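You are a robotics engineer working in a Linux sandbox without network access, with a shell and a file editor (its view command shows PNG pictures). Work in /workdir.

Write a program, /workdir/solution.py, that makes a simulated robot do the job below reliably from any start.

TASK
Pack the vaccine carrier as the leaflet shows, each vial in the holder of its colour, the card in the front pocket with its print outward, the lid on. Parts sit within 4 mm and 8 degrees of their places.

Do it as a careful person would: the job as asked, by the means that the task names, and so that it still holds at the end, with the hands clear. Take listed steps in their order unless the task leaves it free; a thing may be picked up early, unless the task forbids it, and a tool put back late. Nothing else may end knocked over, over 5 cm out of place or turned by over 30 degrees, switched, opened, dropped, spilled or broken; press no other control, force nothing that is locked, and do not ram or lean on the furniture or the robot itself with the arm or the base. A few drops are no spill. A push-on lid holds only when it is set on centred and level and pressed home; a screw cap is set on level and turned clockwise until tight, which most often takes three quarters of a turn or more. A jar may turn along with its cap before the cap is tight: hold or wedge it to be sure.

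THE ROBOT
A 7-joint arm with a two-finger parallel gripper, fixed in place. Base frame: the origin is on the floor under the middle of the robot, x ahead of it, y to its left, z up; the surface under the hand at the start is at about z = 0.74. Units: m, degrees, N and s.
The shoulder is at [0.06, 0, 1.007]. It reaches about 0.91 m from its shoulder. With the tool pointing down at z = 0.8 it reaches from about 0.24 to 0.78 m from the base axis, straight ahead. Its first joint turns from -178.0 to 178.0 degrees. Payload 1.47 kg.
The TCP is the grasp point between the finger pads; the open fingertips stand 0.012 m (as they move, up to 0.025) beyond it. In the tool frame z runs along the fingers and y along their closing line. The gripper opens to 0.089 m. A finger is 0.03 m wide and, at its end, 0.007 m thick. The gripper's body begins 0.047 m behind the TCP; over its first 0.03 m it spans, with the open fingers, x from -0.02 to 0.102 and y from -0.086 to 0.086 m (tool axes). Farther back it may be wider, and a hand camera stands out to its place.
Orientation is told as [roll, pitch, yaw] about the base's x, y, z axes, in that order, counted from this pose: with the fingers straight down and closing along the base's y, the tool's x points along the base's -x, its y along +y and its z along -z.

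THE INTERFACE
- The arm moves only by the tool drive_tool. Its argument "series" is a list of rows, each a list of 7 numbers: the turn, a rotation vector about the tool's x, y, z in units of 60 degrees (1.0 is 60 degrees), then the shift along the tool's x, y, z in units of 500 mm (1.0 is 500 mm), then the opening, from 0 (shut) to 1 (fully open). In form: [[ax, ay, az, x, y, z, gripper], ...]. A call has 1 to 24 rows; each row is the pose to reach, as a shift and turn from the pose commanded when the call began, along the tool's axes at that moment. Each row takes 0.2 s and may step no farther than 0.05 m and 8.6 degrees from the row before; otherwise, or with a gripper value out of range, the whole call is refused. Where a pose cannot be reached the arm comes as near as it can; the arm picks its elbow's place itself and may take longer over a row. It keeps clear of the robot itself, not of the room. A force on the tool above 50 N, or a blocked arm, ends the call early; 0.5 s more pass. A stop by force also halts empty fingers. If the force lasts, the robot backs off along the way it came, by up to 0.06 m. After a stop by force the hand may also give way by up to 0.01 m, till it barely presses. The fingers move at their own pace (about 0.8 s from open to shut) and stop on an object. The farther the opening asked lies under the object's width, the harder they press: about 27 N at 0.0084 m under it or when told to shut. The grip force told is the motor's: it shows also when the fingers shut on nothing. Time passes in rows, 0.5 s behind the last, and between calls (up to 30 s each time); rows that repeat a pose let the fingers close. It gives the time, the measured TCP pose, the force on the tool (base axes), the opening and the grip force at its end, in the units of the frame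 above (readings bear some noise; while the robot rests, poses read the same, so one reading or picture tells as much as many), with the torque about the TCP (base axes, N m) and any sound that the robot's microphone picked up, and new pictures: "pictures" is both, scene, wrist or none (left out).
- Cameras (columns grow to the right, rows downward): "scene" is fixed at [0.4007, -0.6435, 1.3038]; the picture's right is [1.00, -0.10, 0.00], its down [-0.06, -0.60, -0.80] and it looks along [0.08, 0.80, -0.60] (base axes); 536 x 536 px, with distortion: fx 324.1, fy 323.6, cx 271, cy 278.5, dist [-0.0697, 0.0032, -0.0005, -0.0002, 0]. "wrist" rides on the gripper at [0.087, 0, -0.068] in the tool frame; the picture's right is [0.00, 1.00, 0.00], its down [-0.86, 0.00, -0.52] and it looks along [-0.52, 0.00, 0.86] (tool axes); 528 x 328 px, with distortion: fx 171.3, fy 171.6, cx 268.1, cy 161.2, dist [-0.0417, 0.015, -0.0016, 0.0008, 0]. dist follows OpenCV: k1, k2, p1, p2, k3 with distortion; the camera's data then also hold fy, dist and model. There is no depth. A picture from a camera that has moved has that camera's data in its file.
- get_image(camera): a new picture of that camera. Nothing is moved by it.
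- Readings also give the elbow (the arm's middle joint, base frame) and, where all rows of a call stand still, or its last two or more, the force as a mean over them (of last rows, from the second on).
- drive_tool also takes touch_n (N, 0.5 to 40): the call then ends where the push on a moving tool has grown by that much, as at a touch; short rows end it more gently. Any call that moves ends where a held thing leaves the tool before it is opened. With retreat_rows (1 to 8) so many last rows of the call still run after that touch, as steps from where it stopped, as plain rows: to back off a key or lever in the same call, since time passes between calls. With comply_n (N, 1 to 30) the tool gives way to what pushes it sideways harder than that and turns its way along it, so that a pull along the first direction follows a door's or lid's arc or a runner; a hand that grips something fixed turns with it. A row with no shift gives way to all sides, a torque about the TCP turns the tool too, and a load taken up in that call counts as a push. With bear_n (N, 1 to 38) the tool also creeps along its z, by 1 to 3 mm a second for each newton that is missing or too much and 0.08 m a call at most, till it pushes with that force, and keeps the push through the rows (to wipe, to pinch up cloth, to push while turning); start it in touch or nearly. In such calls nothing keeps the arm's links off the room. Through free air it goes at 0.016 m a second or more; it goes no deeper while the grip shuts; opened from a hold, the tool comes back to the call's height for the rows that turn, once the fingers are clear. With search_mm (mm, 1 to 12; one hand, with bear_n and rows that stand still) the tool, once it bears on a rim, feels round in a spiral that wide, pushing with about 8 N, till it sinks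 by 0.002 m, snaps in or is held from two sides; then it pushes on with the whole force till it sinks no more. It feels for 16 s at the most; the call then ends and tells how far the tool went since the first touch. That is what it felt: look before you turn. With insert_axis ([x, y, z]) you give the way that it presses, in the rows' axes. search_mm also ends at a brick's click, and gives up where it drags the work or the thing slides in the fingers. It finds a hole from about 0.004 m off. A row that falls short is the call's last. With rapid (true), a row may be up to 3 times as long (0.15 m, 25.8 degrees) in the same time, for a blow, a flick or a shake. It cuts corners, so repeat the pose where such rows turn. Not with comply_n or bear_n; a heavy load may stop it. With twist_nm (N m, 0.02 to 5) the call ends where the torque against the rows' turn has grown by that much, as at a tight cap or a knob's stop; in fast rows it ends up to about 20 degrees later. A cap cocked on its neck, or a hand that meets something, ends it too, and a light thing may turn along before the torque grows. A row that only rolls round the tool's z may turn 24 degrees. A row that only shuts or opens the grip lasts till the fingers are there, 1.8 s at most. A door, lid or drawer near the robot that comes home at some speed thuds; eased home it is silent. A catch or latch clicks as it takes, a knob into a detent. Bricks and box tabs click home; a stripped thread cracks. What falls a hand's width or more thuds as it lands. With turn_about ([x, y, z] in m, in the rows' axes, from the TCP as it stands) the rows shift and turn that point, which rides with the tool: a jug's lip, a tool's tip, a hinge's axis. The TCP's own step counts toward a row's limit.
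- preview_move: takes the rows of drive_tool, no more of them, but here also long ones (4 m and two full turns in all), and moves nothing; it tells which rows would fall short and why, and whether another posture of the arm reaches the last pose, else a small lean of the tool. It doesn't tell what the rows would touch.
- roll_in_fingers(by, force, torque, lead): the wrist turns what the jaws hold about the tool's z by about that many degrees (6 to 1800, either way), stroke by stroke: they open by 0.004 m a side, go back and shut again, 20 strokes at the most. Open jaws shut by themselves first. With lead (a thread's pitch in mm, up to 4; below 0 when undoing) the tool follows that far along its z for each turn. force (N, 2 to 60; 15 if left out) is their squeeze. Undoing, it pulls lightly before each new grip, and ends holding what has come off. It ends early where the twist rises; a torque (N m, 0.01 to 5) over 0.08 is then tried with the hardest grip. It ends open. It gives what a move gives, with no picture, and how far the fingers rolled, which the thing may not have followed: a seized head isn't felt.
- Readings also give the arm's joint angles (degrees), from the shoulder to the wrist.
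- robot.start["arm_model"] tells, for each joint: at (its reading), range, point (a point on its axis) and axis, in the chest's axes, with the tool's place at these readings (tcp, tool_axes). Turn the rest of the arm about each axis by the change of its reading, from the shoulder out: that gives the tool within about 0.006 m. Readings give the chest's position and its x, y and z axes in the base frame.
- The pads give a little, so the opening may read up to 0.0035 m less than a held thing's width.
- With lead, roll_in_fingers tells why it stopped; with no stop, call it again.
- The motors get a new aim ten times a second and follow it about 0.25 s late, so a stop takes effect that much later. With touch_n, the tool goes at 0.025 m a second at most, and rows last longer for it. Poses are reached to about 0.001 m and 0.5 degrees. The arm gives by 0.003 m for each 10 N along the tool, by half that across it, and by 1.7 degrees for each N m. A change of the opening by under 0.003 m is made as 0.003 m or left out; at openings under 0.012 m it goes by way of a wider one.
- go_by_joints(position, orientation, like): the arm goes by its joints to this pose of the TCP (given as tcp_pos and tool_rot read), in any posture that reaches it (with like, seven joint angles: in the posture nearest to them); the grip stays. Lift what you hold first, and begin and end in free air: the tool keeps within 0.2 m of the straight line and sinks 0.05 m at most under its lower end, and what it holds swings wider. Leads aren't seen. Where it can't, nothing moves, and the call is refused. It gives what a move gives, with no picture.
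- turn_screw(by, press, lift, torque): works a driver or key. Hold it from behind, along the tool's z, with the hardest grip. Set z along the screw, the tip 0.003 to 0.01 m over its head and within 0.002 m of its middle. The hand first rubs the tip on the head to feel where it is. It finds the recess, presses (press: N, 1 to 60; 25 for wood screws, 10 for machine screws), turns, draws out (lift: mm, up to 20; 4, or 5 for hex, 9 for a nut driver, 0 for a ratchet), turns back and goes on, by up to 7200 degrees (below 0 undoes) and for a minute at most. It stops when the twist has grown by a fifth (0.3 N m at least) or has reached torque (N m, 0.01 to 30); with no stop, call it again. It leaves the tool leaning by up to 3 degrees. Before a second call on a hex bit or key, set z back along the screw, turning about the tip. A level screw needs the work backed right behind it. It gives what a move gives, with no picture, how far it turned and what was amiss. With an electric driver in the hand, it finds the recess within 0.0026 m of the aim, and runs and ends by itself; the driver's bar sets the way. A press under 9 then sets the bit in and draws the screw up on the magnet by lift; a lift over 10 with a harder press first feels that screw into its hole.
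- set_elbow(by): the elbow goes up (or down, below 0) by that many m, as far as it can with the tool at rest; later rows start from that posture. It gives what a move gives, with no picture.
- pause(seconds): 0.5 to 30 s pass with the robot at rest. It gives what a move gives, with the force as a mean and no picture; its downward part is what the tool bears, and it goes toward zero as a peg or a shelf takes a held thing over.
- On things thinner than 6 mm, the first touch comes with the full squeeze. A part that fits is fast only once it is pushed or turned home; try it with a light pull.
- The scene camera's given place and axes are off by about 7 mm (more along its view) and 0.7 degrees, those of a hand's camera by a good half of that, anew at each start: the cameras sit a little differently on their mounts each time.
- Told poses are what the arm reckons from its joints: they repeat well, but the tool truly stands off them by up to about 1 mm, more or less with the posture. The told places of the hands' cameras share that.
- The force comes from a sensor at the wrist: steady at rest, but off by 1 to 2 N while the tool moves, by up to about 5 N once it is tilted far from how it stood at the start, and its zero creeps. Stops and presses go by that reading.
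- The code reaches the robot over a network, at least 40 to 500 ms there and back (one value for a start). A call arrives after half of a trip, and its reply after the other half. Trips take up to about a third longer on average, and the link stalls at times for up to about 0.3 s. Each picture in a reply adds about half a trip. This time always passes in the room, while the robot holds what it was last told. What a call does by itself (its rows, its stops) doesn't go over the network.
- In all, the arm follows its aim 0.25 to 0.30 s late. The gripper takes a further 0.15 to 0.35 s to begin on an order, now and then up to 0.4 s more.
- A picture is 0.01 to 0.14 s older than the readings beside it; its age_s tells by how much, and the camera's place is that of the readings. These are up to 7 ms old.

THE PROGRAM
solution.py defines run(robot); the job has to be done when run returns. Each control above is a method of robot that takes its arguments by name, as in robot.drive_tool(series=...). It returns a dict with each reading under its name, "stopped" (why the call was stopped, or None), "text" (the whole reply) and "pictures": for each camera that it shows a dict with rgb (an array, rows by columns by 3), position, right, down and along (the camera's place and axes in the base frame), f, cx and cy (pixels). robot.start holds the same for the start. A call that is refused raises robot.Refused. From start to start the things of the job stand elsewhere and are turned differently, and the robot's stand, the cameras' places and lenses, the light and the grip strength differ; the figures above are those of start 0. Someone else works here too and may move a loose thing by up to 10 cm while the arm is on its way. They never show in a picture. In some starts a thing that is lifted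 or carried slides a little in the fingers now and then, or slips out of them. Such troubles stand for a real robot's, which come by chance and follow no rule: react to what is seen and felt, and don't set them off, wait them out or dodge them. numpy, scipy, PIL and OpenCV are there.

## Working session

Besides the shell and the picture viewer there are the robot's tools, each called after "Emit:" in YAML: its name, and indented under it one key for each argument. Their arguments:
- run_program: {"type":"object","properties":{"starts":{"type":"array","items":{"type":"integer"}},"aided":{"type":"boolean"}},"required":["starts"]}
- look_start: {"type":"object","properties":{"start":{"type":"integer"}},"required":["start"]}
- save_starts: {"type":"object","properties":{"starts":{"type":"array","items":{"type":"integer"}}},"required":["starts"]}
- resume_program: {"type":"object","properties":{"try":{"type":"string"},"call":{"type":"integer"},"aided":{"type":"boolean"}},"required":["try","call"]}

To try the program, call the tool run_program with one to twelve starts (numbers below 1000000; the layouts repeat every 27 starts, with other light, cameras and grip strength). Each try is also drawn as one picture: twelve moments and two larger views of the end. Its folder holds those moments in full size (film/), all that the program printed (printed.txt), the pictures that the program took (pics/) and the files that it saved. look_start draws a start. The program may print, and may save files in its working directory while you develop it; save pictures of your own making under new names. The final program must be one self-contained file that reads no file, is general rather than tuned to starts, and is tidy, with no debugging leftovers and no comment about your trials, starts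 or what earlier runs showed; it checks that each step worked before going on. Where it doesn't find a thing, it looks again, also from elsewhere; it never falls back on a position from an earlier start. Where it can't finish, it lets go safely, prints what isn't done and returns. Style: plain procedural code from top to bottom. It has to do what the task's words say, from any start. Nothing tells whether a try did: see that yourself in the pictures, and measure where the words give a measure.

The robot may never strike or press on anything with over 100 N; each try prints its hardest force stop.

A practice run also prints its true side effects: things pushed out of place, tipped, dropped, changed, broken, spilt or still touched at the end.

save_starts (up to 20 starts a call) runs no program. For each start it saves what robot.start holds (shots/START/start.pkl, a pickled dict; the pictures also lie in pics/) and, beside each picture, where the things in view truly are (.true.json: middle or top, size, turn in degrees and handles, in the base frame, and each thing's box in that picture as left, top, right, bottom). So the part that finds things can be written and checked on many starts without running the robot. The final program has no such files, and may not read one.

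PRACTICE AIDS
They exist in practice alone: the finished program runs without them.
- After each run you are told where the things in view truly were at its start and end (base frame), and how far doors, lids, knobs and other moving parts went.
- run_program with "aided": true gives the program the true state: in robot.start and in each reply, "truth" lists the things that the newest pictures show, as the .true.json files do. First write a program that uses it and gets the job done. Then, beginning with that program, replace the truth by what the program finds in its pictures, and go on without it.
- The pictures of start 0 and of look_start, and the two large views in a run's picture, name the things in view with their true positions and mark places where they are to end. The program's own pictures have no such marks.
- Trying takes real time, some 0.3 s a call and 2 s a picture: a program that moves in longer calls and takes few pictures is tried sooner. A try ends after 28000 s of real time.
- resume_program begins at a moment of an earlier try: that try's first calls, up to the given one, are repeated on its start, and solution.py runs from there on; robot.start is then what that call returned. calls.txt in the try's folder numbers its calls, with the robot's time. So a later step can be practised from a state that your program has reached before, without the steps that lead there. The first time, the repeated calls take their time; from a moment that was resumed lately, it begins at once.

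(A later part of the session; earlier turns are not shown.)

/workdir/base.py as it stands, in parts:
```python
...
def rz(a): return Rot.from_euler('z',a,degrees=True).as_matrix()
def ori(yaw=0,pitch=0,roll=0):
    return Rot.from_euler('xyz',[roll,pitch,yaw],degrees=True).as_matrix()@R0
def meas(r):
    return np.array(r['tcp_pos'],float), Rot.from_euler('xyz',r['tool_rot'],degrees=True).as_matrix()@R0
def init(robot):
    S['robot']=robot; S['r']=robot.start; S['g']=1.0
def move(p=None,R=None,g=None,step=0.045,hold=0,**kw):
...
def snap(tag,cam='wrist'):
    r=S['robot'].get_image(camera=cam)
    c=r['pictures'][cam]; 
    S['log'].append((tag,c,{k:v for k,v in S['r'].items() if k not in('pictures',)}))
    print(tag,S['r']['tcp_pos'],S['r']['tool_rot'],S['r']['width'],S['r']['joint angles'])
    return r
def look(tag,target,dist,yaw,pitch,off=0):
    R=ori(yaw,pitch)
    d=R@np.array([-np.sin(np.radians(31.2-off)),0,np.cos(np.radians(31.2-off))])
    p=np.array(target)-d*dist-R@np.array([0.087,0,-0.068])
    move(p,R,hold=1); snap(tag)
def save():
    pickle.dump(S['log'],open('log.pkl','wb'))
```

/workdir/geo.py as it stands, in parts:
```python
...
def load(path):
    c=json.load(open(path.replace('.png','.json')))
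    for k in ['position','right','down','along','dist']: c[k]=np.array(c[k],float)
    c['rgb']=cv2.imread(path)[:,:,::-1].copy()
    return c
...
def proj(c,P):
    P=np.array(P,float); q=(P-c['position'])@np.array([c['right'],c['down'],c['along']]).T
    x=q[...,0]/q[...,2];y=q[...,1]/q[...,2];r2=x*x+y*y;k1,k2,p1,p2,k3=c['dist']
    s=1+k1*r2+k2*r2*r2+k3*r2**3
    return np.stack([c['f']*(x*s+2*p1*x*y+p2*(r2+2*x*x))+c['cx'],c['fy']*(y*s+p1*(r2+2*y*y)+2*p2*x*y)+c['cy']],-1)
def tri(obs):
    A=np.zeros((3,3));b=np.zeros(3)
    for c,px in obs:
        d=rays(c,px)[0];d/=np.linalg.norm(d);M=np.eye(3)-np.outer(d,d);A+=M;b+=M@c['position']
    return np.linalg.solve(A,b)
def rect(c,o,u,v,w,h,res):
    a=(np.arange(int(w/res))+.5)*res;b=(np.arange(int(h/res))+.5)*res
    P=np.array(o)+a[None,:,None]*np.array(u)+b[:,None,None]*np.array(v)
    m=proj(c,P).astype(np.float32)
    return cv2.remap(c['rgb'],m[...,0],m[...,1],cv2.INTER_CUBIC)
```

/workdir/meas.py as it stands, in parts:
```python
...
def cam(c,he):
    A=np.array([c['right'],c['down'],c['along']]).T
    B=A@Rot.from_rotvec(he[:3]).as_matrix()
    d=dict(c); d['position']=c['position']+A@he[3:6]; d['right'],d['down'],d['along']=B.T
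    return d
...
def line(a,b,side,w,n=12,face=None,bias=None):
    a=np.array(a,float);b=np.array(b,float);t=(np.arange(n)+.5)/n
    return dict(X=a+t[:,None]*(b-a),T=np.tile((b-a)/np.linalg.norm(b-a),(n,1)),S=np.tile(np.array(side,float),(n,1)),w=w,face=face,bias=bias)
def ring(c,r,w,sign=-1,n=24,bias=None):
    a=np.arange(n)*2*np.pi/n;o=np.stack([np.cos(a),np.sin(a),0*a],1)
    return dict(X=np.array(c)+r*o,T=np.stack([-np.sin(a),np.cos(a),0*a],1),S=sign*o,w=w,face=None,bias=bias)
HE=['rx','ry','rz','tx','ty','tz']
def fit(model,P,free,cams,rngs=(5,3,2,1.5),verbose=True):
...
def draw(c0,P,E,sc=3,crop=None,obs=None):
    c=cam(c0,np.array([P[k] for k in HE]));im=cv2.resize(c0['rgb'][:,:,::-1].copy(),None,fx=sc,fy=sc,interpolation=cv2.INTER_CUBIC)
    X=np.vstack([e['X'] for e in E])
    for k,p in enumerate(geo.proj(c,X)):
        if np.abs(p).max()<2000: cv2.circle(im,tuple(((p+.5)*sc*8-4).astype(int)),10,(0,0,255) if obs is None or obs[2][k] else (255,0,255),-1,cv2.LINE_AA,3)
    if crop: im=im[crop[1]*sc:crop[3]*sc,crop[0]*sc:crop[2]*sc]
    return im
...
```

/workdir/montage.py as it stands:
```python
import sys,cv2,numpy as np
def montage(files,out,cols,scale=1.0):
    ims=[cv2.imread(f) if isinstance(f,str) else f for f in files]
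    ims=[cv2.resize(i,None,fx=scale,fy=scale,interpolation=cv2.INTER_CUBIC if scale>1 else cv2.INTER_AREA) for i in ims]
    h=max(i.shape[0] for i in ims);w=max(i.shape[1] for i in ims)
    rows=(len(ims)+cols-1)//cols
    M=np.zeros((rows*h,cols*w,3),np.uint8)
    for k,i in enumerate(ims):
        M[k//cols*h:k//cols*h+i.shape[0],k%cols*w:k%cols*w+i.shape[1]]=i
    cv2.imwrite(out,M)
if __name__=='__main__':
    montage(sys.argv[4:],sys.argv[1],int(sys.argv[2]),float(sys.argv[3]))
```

View /workdir/v/a.png

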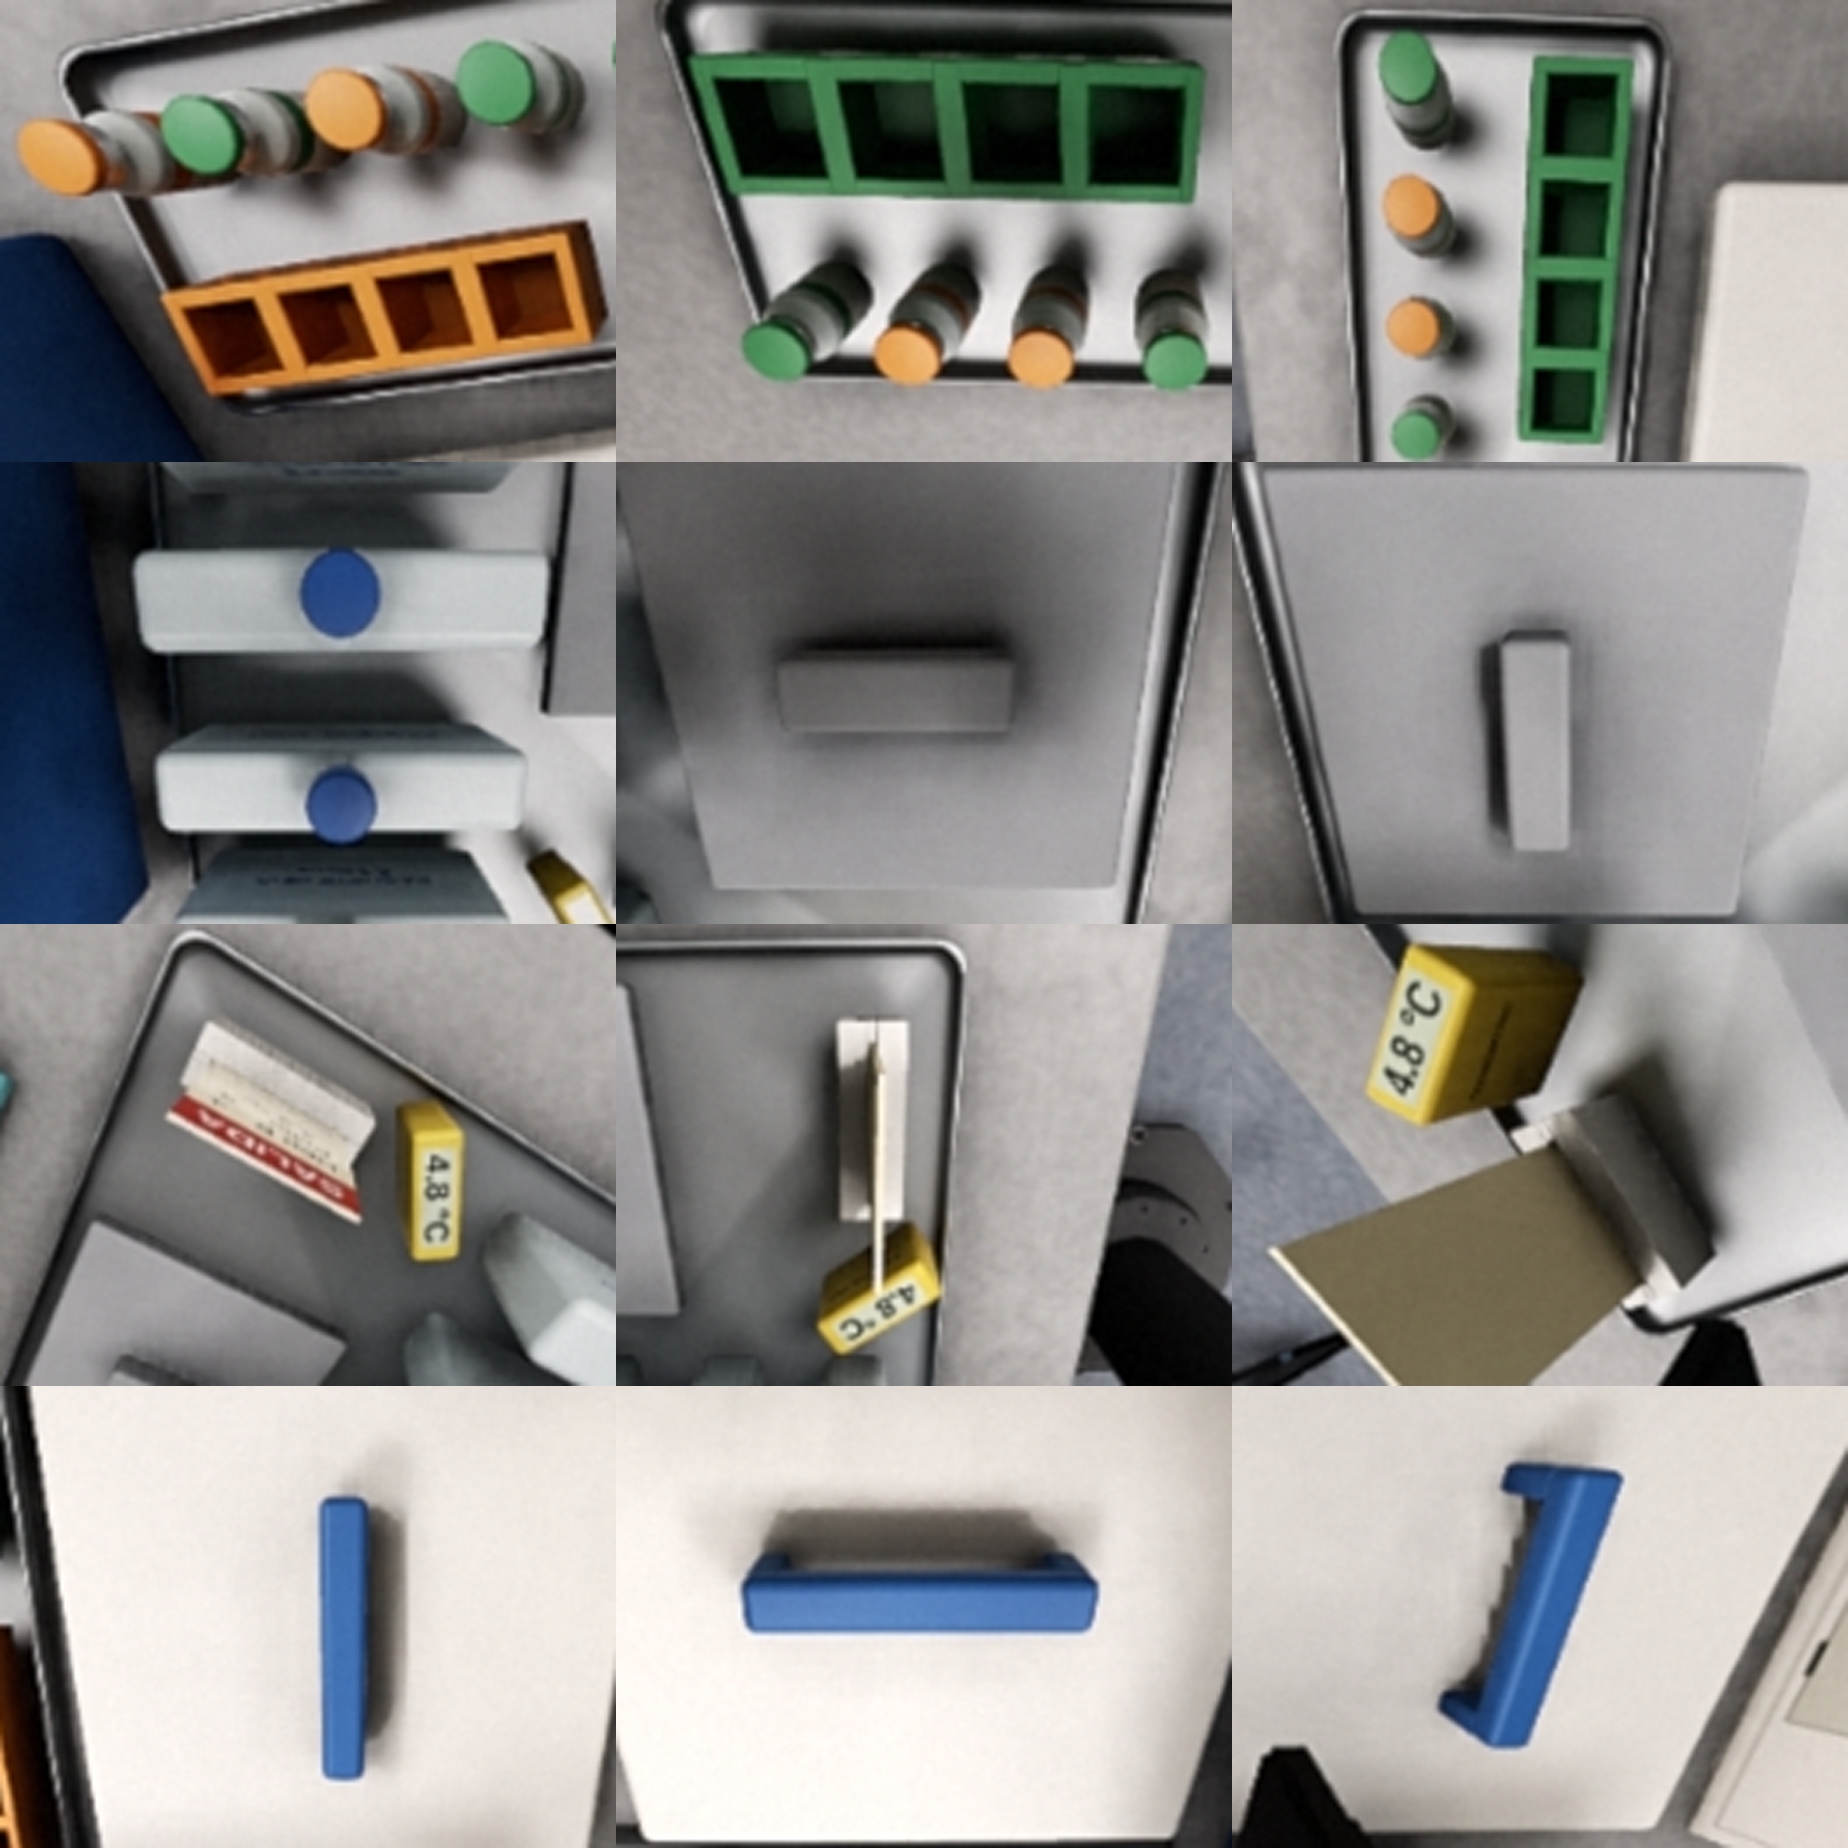

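```bash
cd /workdir; cat > m3.py <<'E'
from meas import *
P0=pickle.load(open('P.pkl','rb'));H={k:P0[k] for k in HE};he=np.array([P0[k] for k in HE])
crs=[(32,60,60),(30,120,50),(31,190,0),(19,170,40),(26,170,40),(27,170,50),(21,180,50),(22,200,40),(25,50,80),(34,170,50),(35,190,60),(31,330,90)]
def px(x,y):
    k=int(y//462)*3+int(x//616);i,ox,oy=crs[k]
    return cam(C[i],he),[(x%616+.5)/3.5-.5+ox,(y%462+.5)/3.5-.5+oy]
def T(*o):
    o=[px(*a) for a in o];p=geo.tri(o);return p.round(4),[float(np.linalg.norm(geo.proj(c,p)-q).round(1)) for c,q in o]
print('pad tab',T((779,659),(1568,850)),T((1015,659),(1568,641)),T((1010,731),(1503,641)))
print('pad corner',T((716,887),(1738,912)),T((1115,887),(1808,470)))
print('card top',T((361,1221),(879,1293),(1273,1250)),T((166,1115),(878,1045)))
print('stand',T((838,1020),(1683,1285)),T((843,1220),(1567,1114)))
def rectE(a,b,h,w,sg,n=(6,12),face=False,cx=0,cy=0):
    return [line([cx+s*a,cy-b*.8,h],[cx+s*a,cy+b*.8,h],[sg*s,0,0],w,n[1],face=[[-s,0,0]] if face else None) for s in(1,-1)]+[line([cx-a*.7,cy+s*b,h],[cx+a*.7,cy+s*b,h],[0,sg*s,0],w,n[0],face=[[0,-s,0]] if face else None) for s in(1,-1)]
ims=[]
def holder(P):
    E=[]
    for k in(-1.5,-.5,.5,1.5): E+=rectE(P['ca'],P['cb'],P['h'],(0,1,0),1,(3,3),cy=k*P['pitch'])
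    return E+rectE(P['a'],P['b'],P['h'],(-1,1,0),-1,face=True)
P,o,E=fit(holder,dict(H,x=.444,y=.436,z=.744,yaw=-2,a=.017,b=.063,h=.028,ca=.0125,cb=.0125,pitch=.031),['x','y','yaw','a','b','h','ca','cb','pitch'],C[29:33],(2,1.5,1.5))
P,o,E=fit(lambda P:[ring([0,0,P['h']],P['r'],(2,0,-1))],dict(H,x=.388,y=.416,z=.744,yaw=0,r=.008,h=.047),['x','y','r','h'],C[29:33],(2,1.5,1.5))
P,o,E=fit(lambda P:[ring([0,0,P['h']],P['r'],RED,1)],dict(H,x=.484,y=-.185,z=.744,yaw=0,r=.0105,h=.11),['x','y','r','h'],C[17:21],(2,1.5,1.5))
P,o,E=fit(lambda P:rectE(P['a'],P['b'],P['h'],RED,-1),dict(H,x=.484,y=-.185,z=.744,yaw=0,a=.015,b=.066,h=.093),['x','y','a','b','h','yaw'],C[17:21],(3,1.5,1.5))
ims.append(draw(C[17],P,E,3,(170,40,370,190)))
P,o,E=fit(lambda P:rectE(P['a'],P['b'],P['h'],RED,1,face=True),dict(H,x=.62,y=.34,z=.74,yaw=0,a=.008,b=.05,h=.064),['x','y','a','b','h','yaw'],C[31:37]+C[1:2]+C[5:9],(3,1.5,1.5))
ims.append(draw(C[35],P,E,3,(170,40,370,190)))
P,o,E=fit(lambda P:rectE(P['a'],P['b'],P['h'],Y,-1,(12,12)),dict(H,x=.62,y=.34,z=.74,yaw=0,a=.125,b=.125,h=.03),['x','y','a','b','h','yaw'],C[29:37]+C[4:9],(5,3,1.5,1.5))
ims.append(draw(C[34],P,E,3,(170,40,370,190)))
P,o,E=fit(lambda P:rectE(P['a'],P['b'],P['h'],BLU,-1,(2,6)),dict(H,x=.412,y=-.3,z=.744,yaw=125,a=.006,b=.02,h=.05),['x','y','a','b','h','yaw'],C[21:26]+[C[27]],(2,1.5,1.5))
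ims.append(draw(C[25],P,E,3,(0,40,200,190)))
def pk(P):
    x=-.125;o=-.125-P['t']
    return [line([x,-.025,P['top']],[x,.025,P['top']],[0,0,-1],RED,10),line([o,-.025,P['bot']],[o,.025,P['bot']],[0,0,1],RED,10),
      line([x,P['w'],.07],[x,P['w'],.105],[0,-1,0],RED,8,face=[[0,1,0]]),line([o,P['w'],.07],[o,P['w'],.105],[0,-1,0],RED,8,face=[[0,-1,0]]),
      line([x,-P['w'],.07],[x,-P['w'],.105],[0,1,0],RED,8,face=[[0,-1,0]]),line([o,-P['w'],.07],[o,-P['w'],.105],[0,1,0],RED,8,face=[[0,1,0]])]
c9=geo.load('runs/004_start2/pics/009_wrist.png');c11=geo.load('runs/004_start2/pics/011_wrist.png')
P,o,E=fit(pk,dict(P0,t=.007,top=.1135,bot=.055,w=.033),['top','bot','w'],[C[15],C[16],c9,c11],(4,2,1.5))
ims.append(draw(c9,P,E,3,(170,150,370,300)));ims.append(draw(C[16],P,E,3,(170,70,370,220)))
montage(ims,'v/a.png',3)
E
python3 m3.py
```

```text
pad tab (array([ 0.5672, -0.3053,  0.7487]), [7.7, 6.4]) (array([ 0.567 , -0.3726,  0.7461]), [7.4, 7.3]) (array([ 0.5709, -0.3756,  0.7991]), [6.7, 7.0])
pad corner (array([ 0.5006, -0.2773,  0.7524]), [0.4, 0.4]) (array([ 0.5043, -0.411 ,  0.7581]), [0.2, 0.3])
card top (array([ 0.4134, -0.3374,  0.8539]), [0.8, 0.5, 2.3]) (array([ 0.4152, -0.3951,  0.8461]), [3.1, 3.3])
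stand (array([ 0.426 , -0.3993,  0.7709]), [0.0, 0.1]) (array([ 0.4254, -0.3311,  0.7752]), [0.7, 1.0])
n 291 mad 0.138 x=0.4432(0.0) y=0.4362(0.1) yaw=-1.6276(58.6) a=0.0163(0.1) b=0.0626(0.1) h=0.0278(0.2) ca=0.0118(0.0) cb=0.0119(0.0) pitch=0.0309(0.0)
n 97 mad 0.208 x=0.3882(0.1) y=0.4157(0.1) r=0.0084(0.1) h=0.0470(0.3)
n 74 mad 0.219 x=0.4836(0.2) y=-0.1847(0.1) r=0.0116(0.1) h=0.1063(0.6)
n 141 mad 0.172 x=0.4824(0.1) y=-0.1839(0.1) a=0.0140(0.1) b=0.0655(0.1) h=0.0831(0.5) yaw=0.0312(109.9)
n 209 mad 0.176 x=0.6191(0.1) y=0.3402(0.1) a=0.0086(0.1) b=0.0545(0.1) h=0.0630(0.2) yaw=0.0718(128.3)
n 364 mad 0.155 x=0.6187(0.1) y=0.3402(0.1) a=0.1244(0.1) b=0.1240(0.1) h=0.0287(0.1) yaw=0.0443(38.5)
n 94 mad 0.119 x=0.4112(0.1) y=-0.2997(0.1) a=0.0067(0.1) b=0.0191(0.1) h=0.0504(0.1) yaw=124.5802(260.3)
n 135 mad 0.239 top=0.1099(0.2) bot=0.0478(0.2) w=0.0328(0.1)
```

View /workdir/v/a.png

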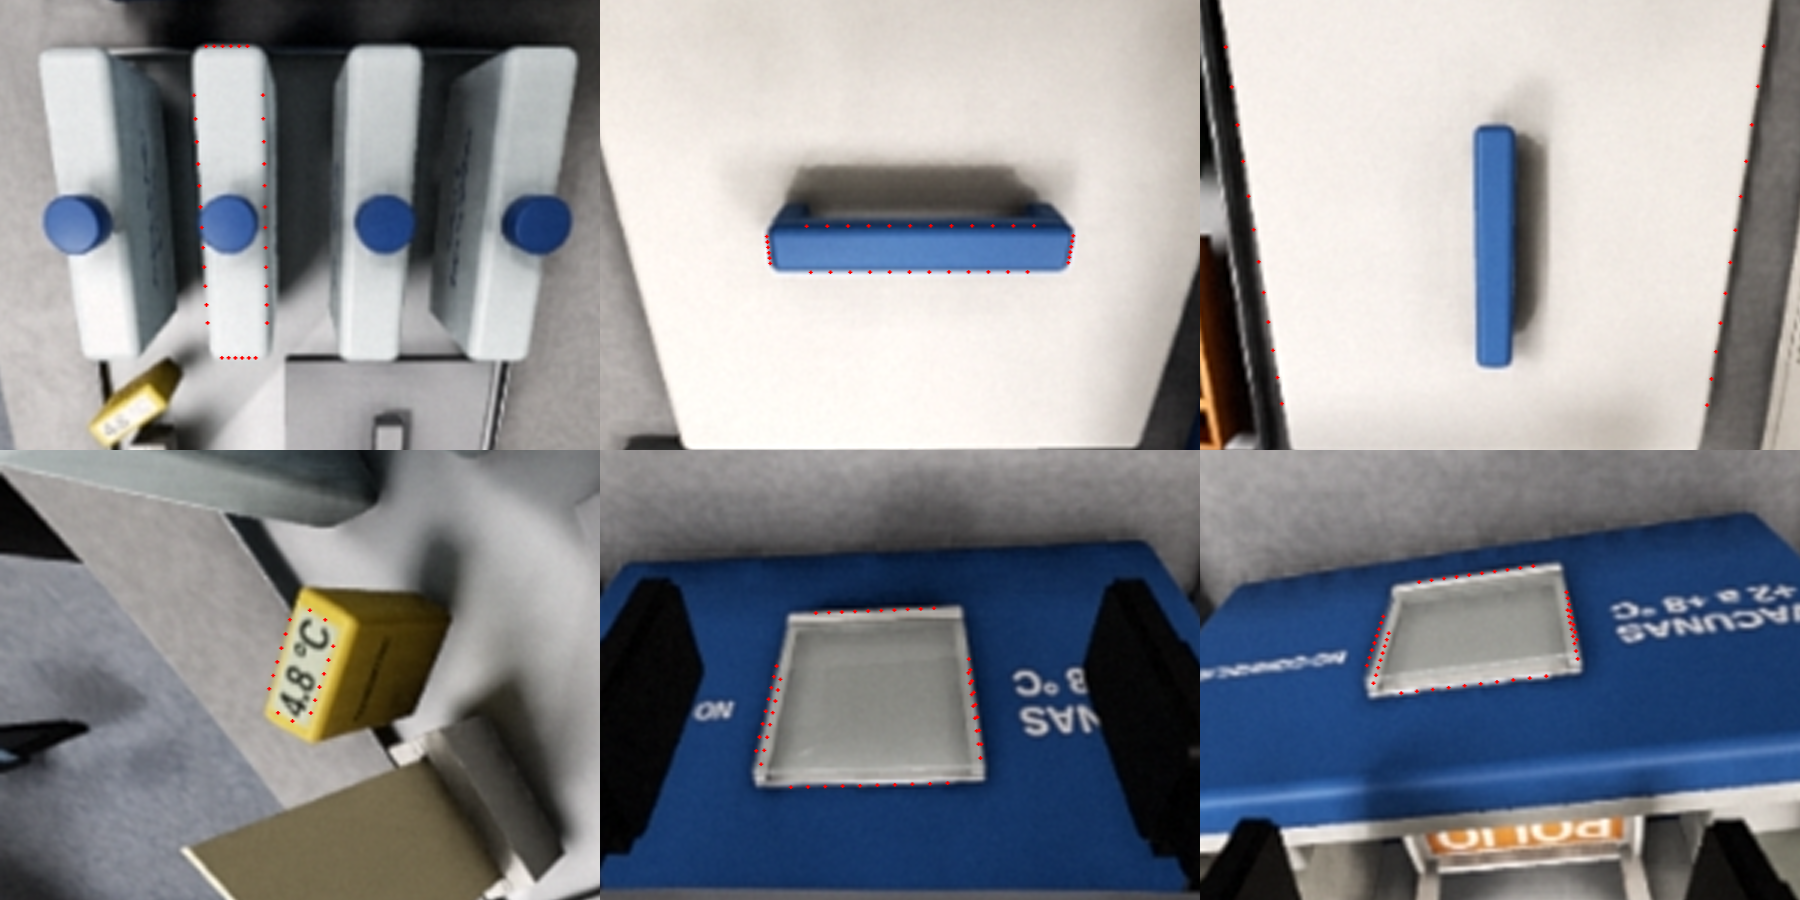

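```bash
cd /workdir
cat base.py > solution.py; cat >> solution.py <<'E'
def run(robot):
    init(robot)
    c=robot.start['pictures']['scene']
    a=np.array(c['along']);d=np.array(c['down']);rt=np.array(c['right'])
    move([0.46,-0.1,1.15],ori(-90))
    R=np.array([a,np.cross(d,a),d]).T
    p=c['position']+a*0.24+d*0.06
    move(p,R,hold=1)
    for g in (1,0.7,0.5,0.42,0.3,0.2,0):
        move(g=g,hold=5); snap('g%.2f'%g,'scene'); snap('w%.2f'%g)
    R=R@rz(90)
    move(p,R,g=0.3,hold=1); snap('side','scene')
    move(p,R,g=1,hold=5); snap('side','scene')
    move([0.46,-0.1,1.15],ori(-180))
    move([0.40,-0.27,1.0],ori(-270))
    for yaw,pitch,dist,off in [(-330,-15,.17,15),(-350,-25,.17,15),(-300,-5,.17,15),(-270,0,.17,15),(-180,-15,.2,15),(-140,0,.2,15)]:
        look('card',[0.415,-0.265,0.81],dist,yaw,pitch,off)
    for yaw,pitch,dist,off in [(-110,10,.2,15),(-180,0,.2,15),(-225,0,.2,15),(-270,0,.2,15),(-330,0,.2,15)]:
        look('pad',[0.57,-0.245,0.76],dist,yaw,pitch,off)
    move([0.5,-0.1,1.05],ori(-270,0))
    C=[0.575,0.148,0.85]
    for yaw,pitch,dist,off in [(-270,0,.3,12),(-225,20,.25,12),(-180,20,.23,12),(-180,-15,.3,10),(-90,0,.3,12),(-20,20,.25,12)]:
        look('carrier',C,dist,yaw,pitch,off)
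    save()
E
```

```text
(no output)
```

Emit:
run_program:
  starts: [4]

```text
start 4: the program ran to its end; ended at 78 s after 64 calls; force stops 0; side effects: none; picture: runs/008_start4/film.png
truly, at the start (base frame, m): vaccine carrier middle [0.572, 0.148, 0.814], turned -88.0 degrees; coolant pack middle [0.422, -0.085, 0.799], turned -90.0 degrees; coolant pack middle [0.484, -0.085, 0.799], turned -90.0 degrees; coolant pack middle [0.546, -0.085, 0.799], turned -90.0 degrees; coolant pack middle [0.608, -0.085, 0.799], turned -90.0 degrees; green vial holder middle [0.432, 0.538, 0.758], turned -90.0 degrees; green-capped vial middle [0.377, 0.59, 0.767], turned -120.0 degrees; green-capped vial middle [0.377, 0.479, 0.767], turned -95.0 degrees; green-capped vial middle [0.377, 0.442, 0.767], turned -70.0 degrees; green-capped vial middle [0.377, 0.368, 0.767], turned -45.0 degrees; orange vial holder middle [0.432, 0.382, 0.758], turned -90.0 degrees; orange-capped vial middle [0.377, 0.553, 0.767], turned -120.0 degrees; orange-capped vial middle [0.377, 0.516, 0.767], turned -95.0 degrees; orange-capped vial middle [0.377, 0.405, 0.767], turned -70.0 degrees; orange-capped vial middle [0.377, 0.331, 0.767], turned -45.0 degrees; carrier thermometer middle [0.463, -0.205, 0.769], turned -90.0 degrees
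truly, at the end (base frame, m): vaccine carrier middle [0.572, 0.148, 0.814], turned -88.0 degrees; coolant pack middle [0.422, -0.085, 0.799], turned -90.0 degrees; coolant pack middle [0.484, -0.085, 0.799], turned -90.0 degrees; coolant pack middle [0.546, -0.085, 0.799], turned -90.0 degrees; coolant pack middle [0.608, -0.085, 0.799], turned -90.0 degrees; green vial holder middle [0.432, 0.538, 0.758], turned -90.0 degrees; green-capped vial middle [0.377, 0.442, 0.767], turned -70.0 degrees; green-capped vial middle [0.377, 0.368, 0.767], turned -45.0 degrees; orange vial holder middle [0.432, 0.382, 0.758], turned -90.0 degrees; orange-capped vial middle [0.377, 0.405, 0.767], turned -70.0 degrees; orange-capped vial middle [0.377, 0.331, 0.767], turned -45.0 degrees; carrier thermometer middle [0.463, -0.205, 0.769], turned -90.0 degrees; foam cover middle [0.57, -0.245, 0.76], turned -90.0 degrees; record card middle [0.415, -0.265, 0.799], turned -90.0 degrees; carrier lid middle [0.615, 0.427, 0.773], turned -177.0 degrees; coolant tray middle [0.515, -0.165, 0.757], turned -90.0 degrees
 -44.8, -52.2, 129.7, -79.8, 75.9, -94.4]
g0.20 [0.3785, -0.3689, 1.0902] [-0.3, -45.4, -80.5] 0.0179 [33.9, -44.8, -52.2, 129.7, -79.8, 75.9, -94.4]
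w0.20 [0.3785, -0.3689, 1.0902] [-0.3, -45.4, -80.5] 0.0179 [33.9, -44.8, -52.2, 129.7, -79.8, 75.9, -94.4]
g0.00 [0.3785, -0.3689, 1.0902] [-0.3, -45.4, -80.5] 0.0 [33.9, -44.8, -52.2, 129.7, -79.8, 75.9, -94.4]
w0.00 [0.3785, -0.3689, 1.0902] [-0.3, -45.4, -80.5] 0.0 [33.9, -44.8, -52.2, 129.7, -79.8, 75.9, -94.4]
side [0.3783, -0.3702, 1.09] [45.3, 0.1, -170.5] 0.0269 [29.1, -41.0, -50.8, 129.9, -76.9, 70.8, -5.4]
side [0.3778, -0.3694, 1.0902] [45.3, 0.1, -170.5] 0.0888 [29.0, -41.1, -50.6, 130.0, -76.8, 70.9, -5.3]
card [0.4271, -0.2585, 0.9123] [0.0, -15.2, 29.7] 0.0888 [22.1, -7.2, -61.8, 132.5, 11.0, 46.1, 103.1]
card [0.4106, -0.2658, 0.9134] [0.1, -24.9, 10.4] 0.0888 [14.4, -18.6, -57.7, 143.5, 8.2, 32.0, 119.3]
card [0.4308, -0.2379, 0.9082] [0.1, -4.9, 59.9] 0.0888 [26.2, -2.2, -60.7, 128.4, 3.7, 53.2, 83.5]
card [0.4153, -0.2249, 0.9053] [-0.3, 0.2, 89.8] 0.0888 [29.7, -10.5, -60.6, 133.2, -11.6, 52.1, 66.8]
card [0.4164, -0.266, 0.9372] [-0.2, -15.1, -179.8] 0.0888 [24.2, 13.3, -61.1, 112.3, 2.8, 73.4, -38.7]
card [0.3917, -0.2847, 0.9346] [0.0, 0.0, -140.0] 0.0888 [23.7, -9.0, -62.3, 127.0, -9.5, 57.6, -73.2]
pad [0.552, -0.2942, 0.8764] [0.0, 10.1, -110.3] 0.0888 [2.2, 35.1, -46.1, 94.7, 37.2, 67.9, -125.7]
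pad [0.5378, -0.2447, 0.8849] [0.3, 0.0, -179.7] 0.0888 [28.8, 35.5, -66.1, 106.7, 36.5, 62.4, -51.8]
pad [0.5491, -0.2233, 0.8832] [0.0, -0.1, 135.0] 0.0888 [34.3, 42.0, -72.4, 105.5, 43.9, 66.8, -8.4]
pad [0.5693, -0.2135, 0.8849] [0.0, 0.0, 90.1] 0.0888 [35.4, 50.3, -77.0, 100.9, 51.6, 73.1, 35.0]
pad [0.5977, -0.2303, 0.8831] [0.1, 0.2, 29.9] 0.0888 [29.5, 59.1, -79.3, 91.2, 58.7, 80.3, 94.1]
carrier [0.5751, 0.1369, 1.0657] [-0.1, -0.1, 89.9] 0.0888 [74.3, 47.3, -96.2, 84.1, 47.8, 98.5, 74.7]
carrier [0.5318, 0.1913, 1.0072] [0.3, 20.2, 135.1] 0.0888 [104.4, 56.4, -102.2, 109.0, 41.8, 73.3, 38.8]
carrier [0.5133, 0.1479, 0.9854] [-0.2, 20.2, -179.9] 0.0888 [120.4, 41.5, -110.8, 130.0, 45.4, 52.7, -13.3]
short [0.65054646 0.148      1.04892239] [0.6401 0.1471 1.0436] time_s: 71.5

carrier [0.6401, 0.1471, 1.0436] [-0.1, -12.9, 179.8] 0.0888 [20.5, 53.7, -33.5, 24.4, 29.3, 118.0, 7.7]
carrier [0.5753, 0.16, 1.065] [0.0, -0.1, -89.6] 0.0888 [38.2, 13.4, -24.5, 85.4, 5.5, 82.5, -76.9]
carrier [0.6329, 0.1261, 1.0062] [0.2, 19.9, -20.2] 0.0888 [13.9, 45.8, -13.8, 43.2, 18.7, 109.6, -153.6]
```

```bash
cd /workdir; python3 - <<'E'
from meas import *
L=pickle.load(open('runs/008_start4/log.pkl','rb'))
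R0=np.diag([-1.,1.,-1.])
def pose(r): return np.array(r['tcp_pos']),Rot.from_euler('xyz',r['tool_rot'],degrees=True).as_matrix()@R0
ims=[]
for i in (0,4,8,12,14,15):
    p,R=pose(L[i][2]);c=L[i][1];print(L[i][0],L[i][2]['width'])
    u=R[:,1] if i<14 else R[:,0]
    res=0.0004;w=0.24
    im=geo.rect(c,p-u*w/2-R[:,2]*0.19,u,R[:,2],w,w,res)[:,:,::-1].copy()
    im=(255*(im/255.)**0.7).astype(np.uint8)
    for k in range(-12,13,2):
        x=int((k*.01+w/2)/res);cv2.line(im,(x,0),(x,600),(0,255,255) if k else (0,0,255),1);cv2.putText(im,str(k),(x+2,12),0,.4,(0,0,255),1)
    for k in range(-18,6,2):
        y=int((k*.01+.19)/res);cv2.line(im,(0,y),(600,y),(0,255,255) if k else (0,0,255),1);cv2.putText(im,str(k),(2,y-2),0,.4,(0,0,255),1)
    ims.append(im)
montage(ims,'v/a.png',3)
E
```

```text
g1.00 0.0888
g0.50 0.0449
g0.30 0.0269
g0.00 0.0
side 0.0269
side 0.0888
```

View /workdir/v/a.png

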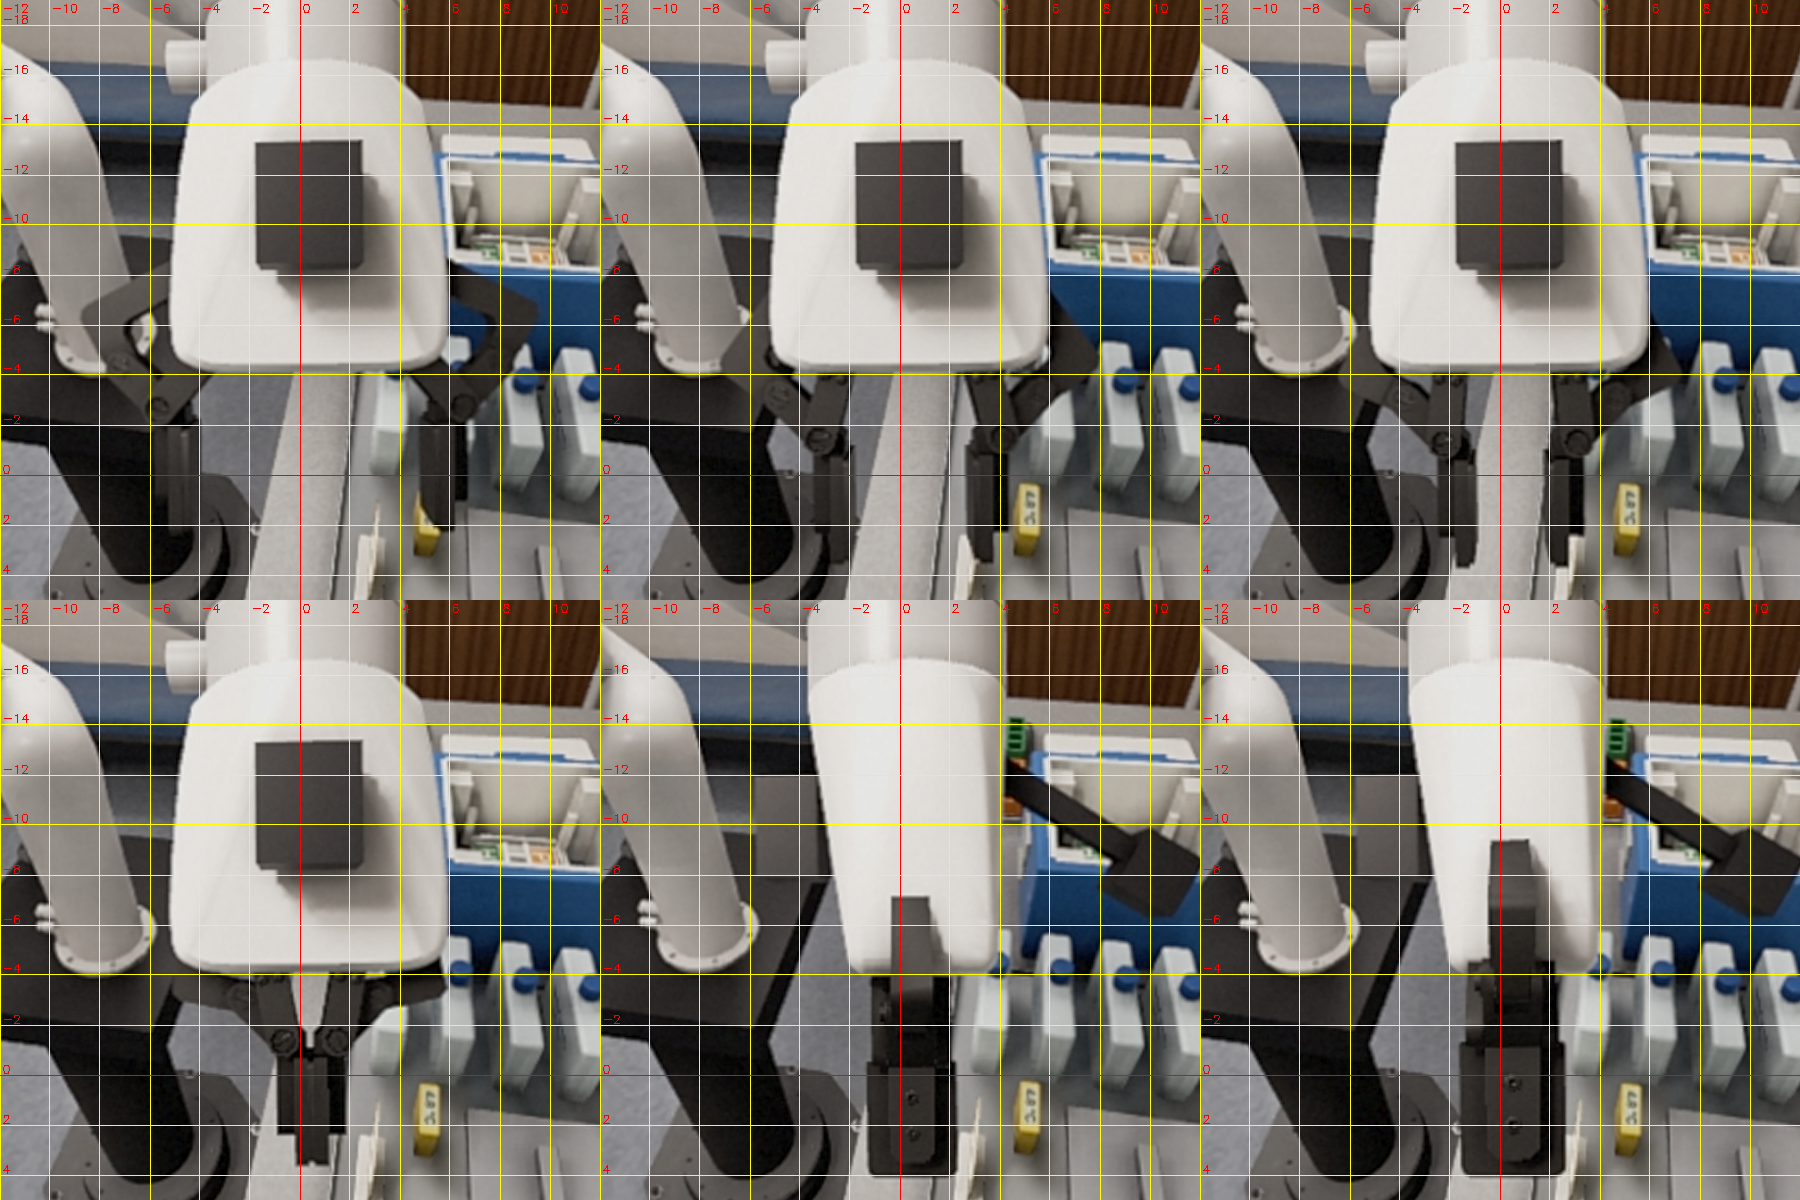

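```bash
cd /workdir
python3 - <<'E'
from meas import *
import json
ims=[]
for s in range(27):
    c=geo.load(f'shots/{s}/pics/000_scene.png')
    im=geo.rect(c,[1.0,0.8,0.80],[0,-1,0],[-1,0,0],0.75,0.6,0.0028)[:,:,::-1].copy()
    for x in np.arange(.5,1.0,.1): cv2.line(im,(0,int((1-x)/.0028)),(8,int((1-x)/.0028)),(0,0,255),1)
    cv2.putText(im,str(s),(10,16),0,.6,(0,0,255),2);ims.append(im)
montage(ims,'v/a.png',7)
E
```

```text
(no output)
```

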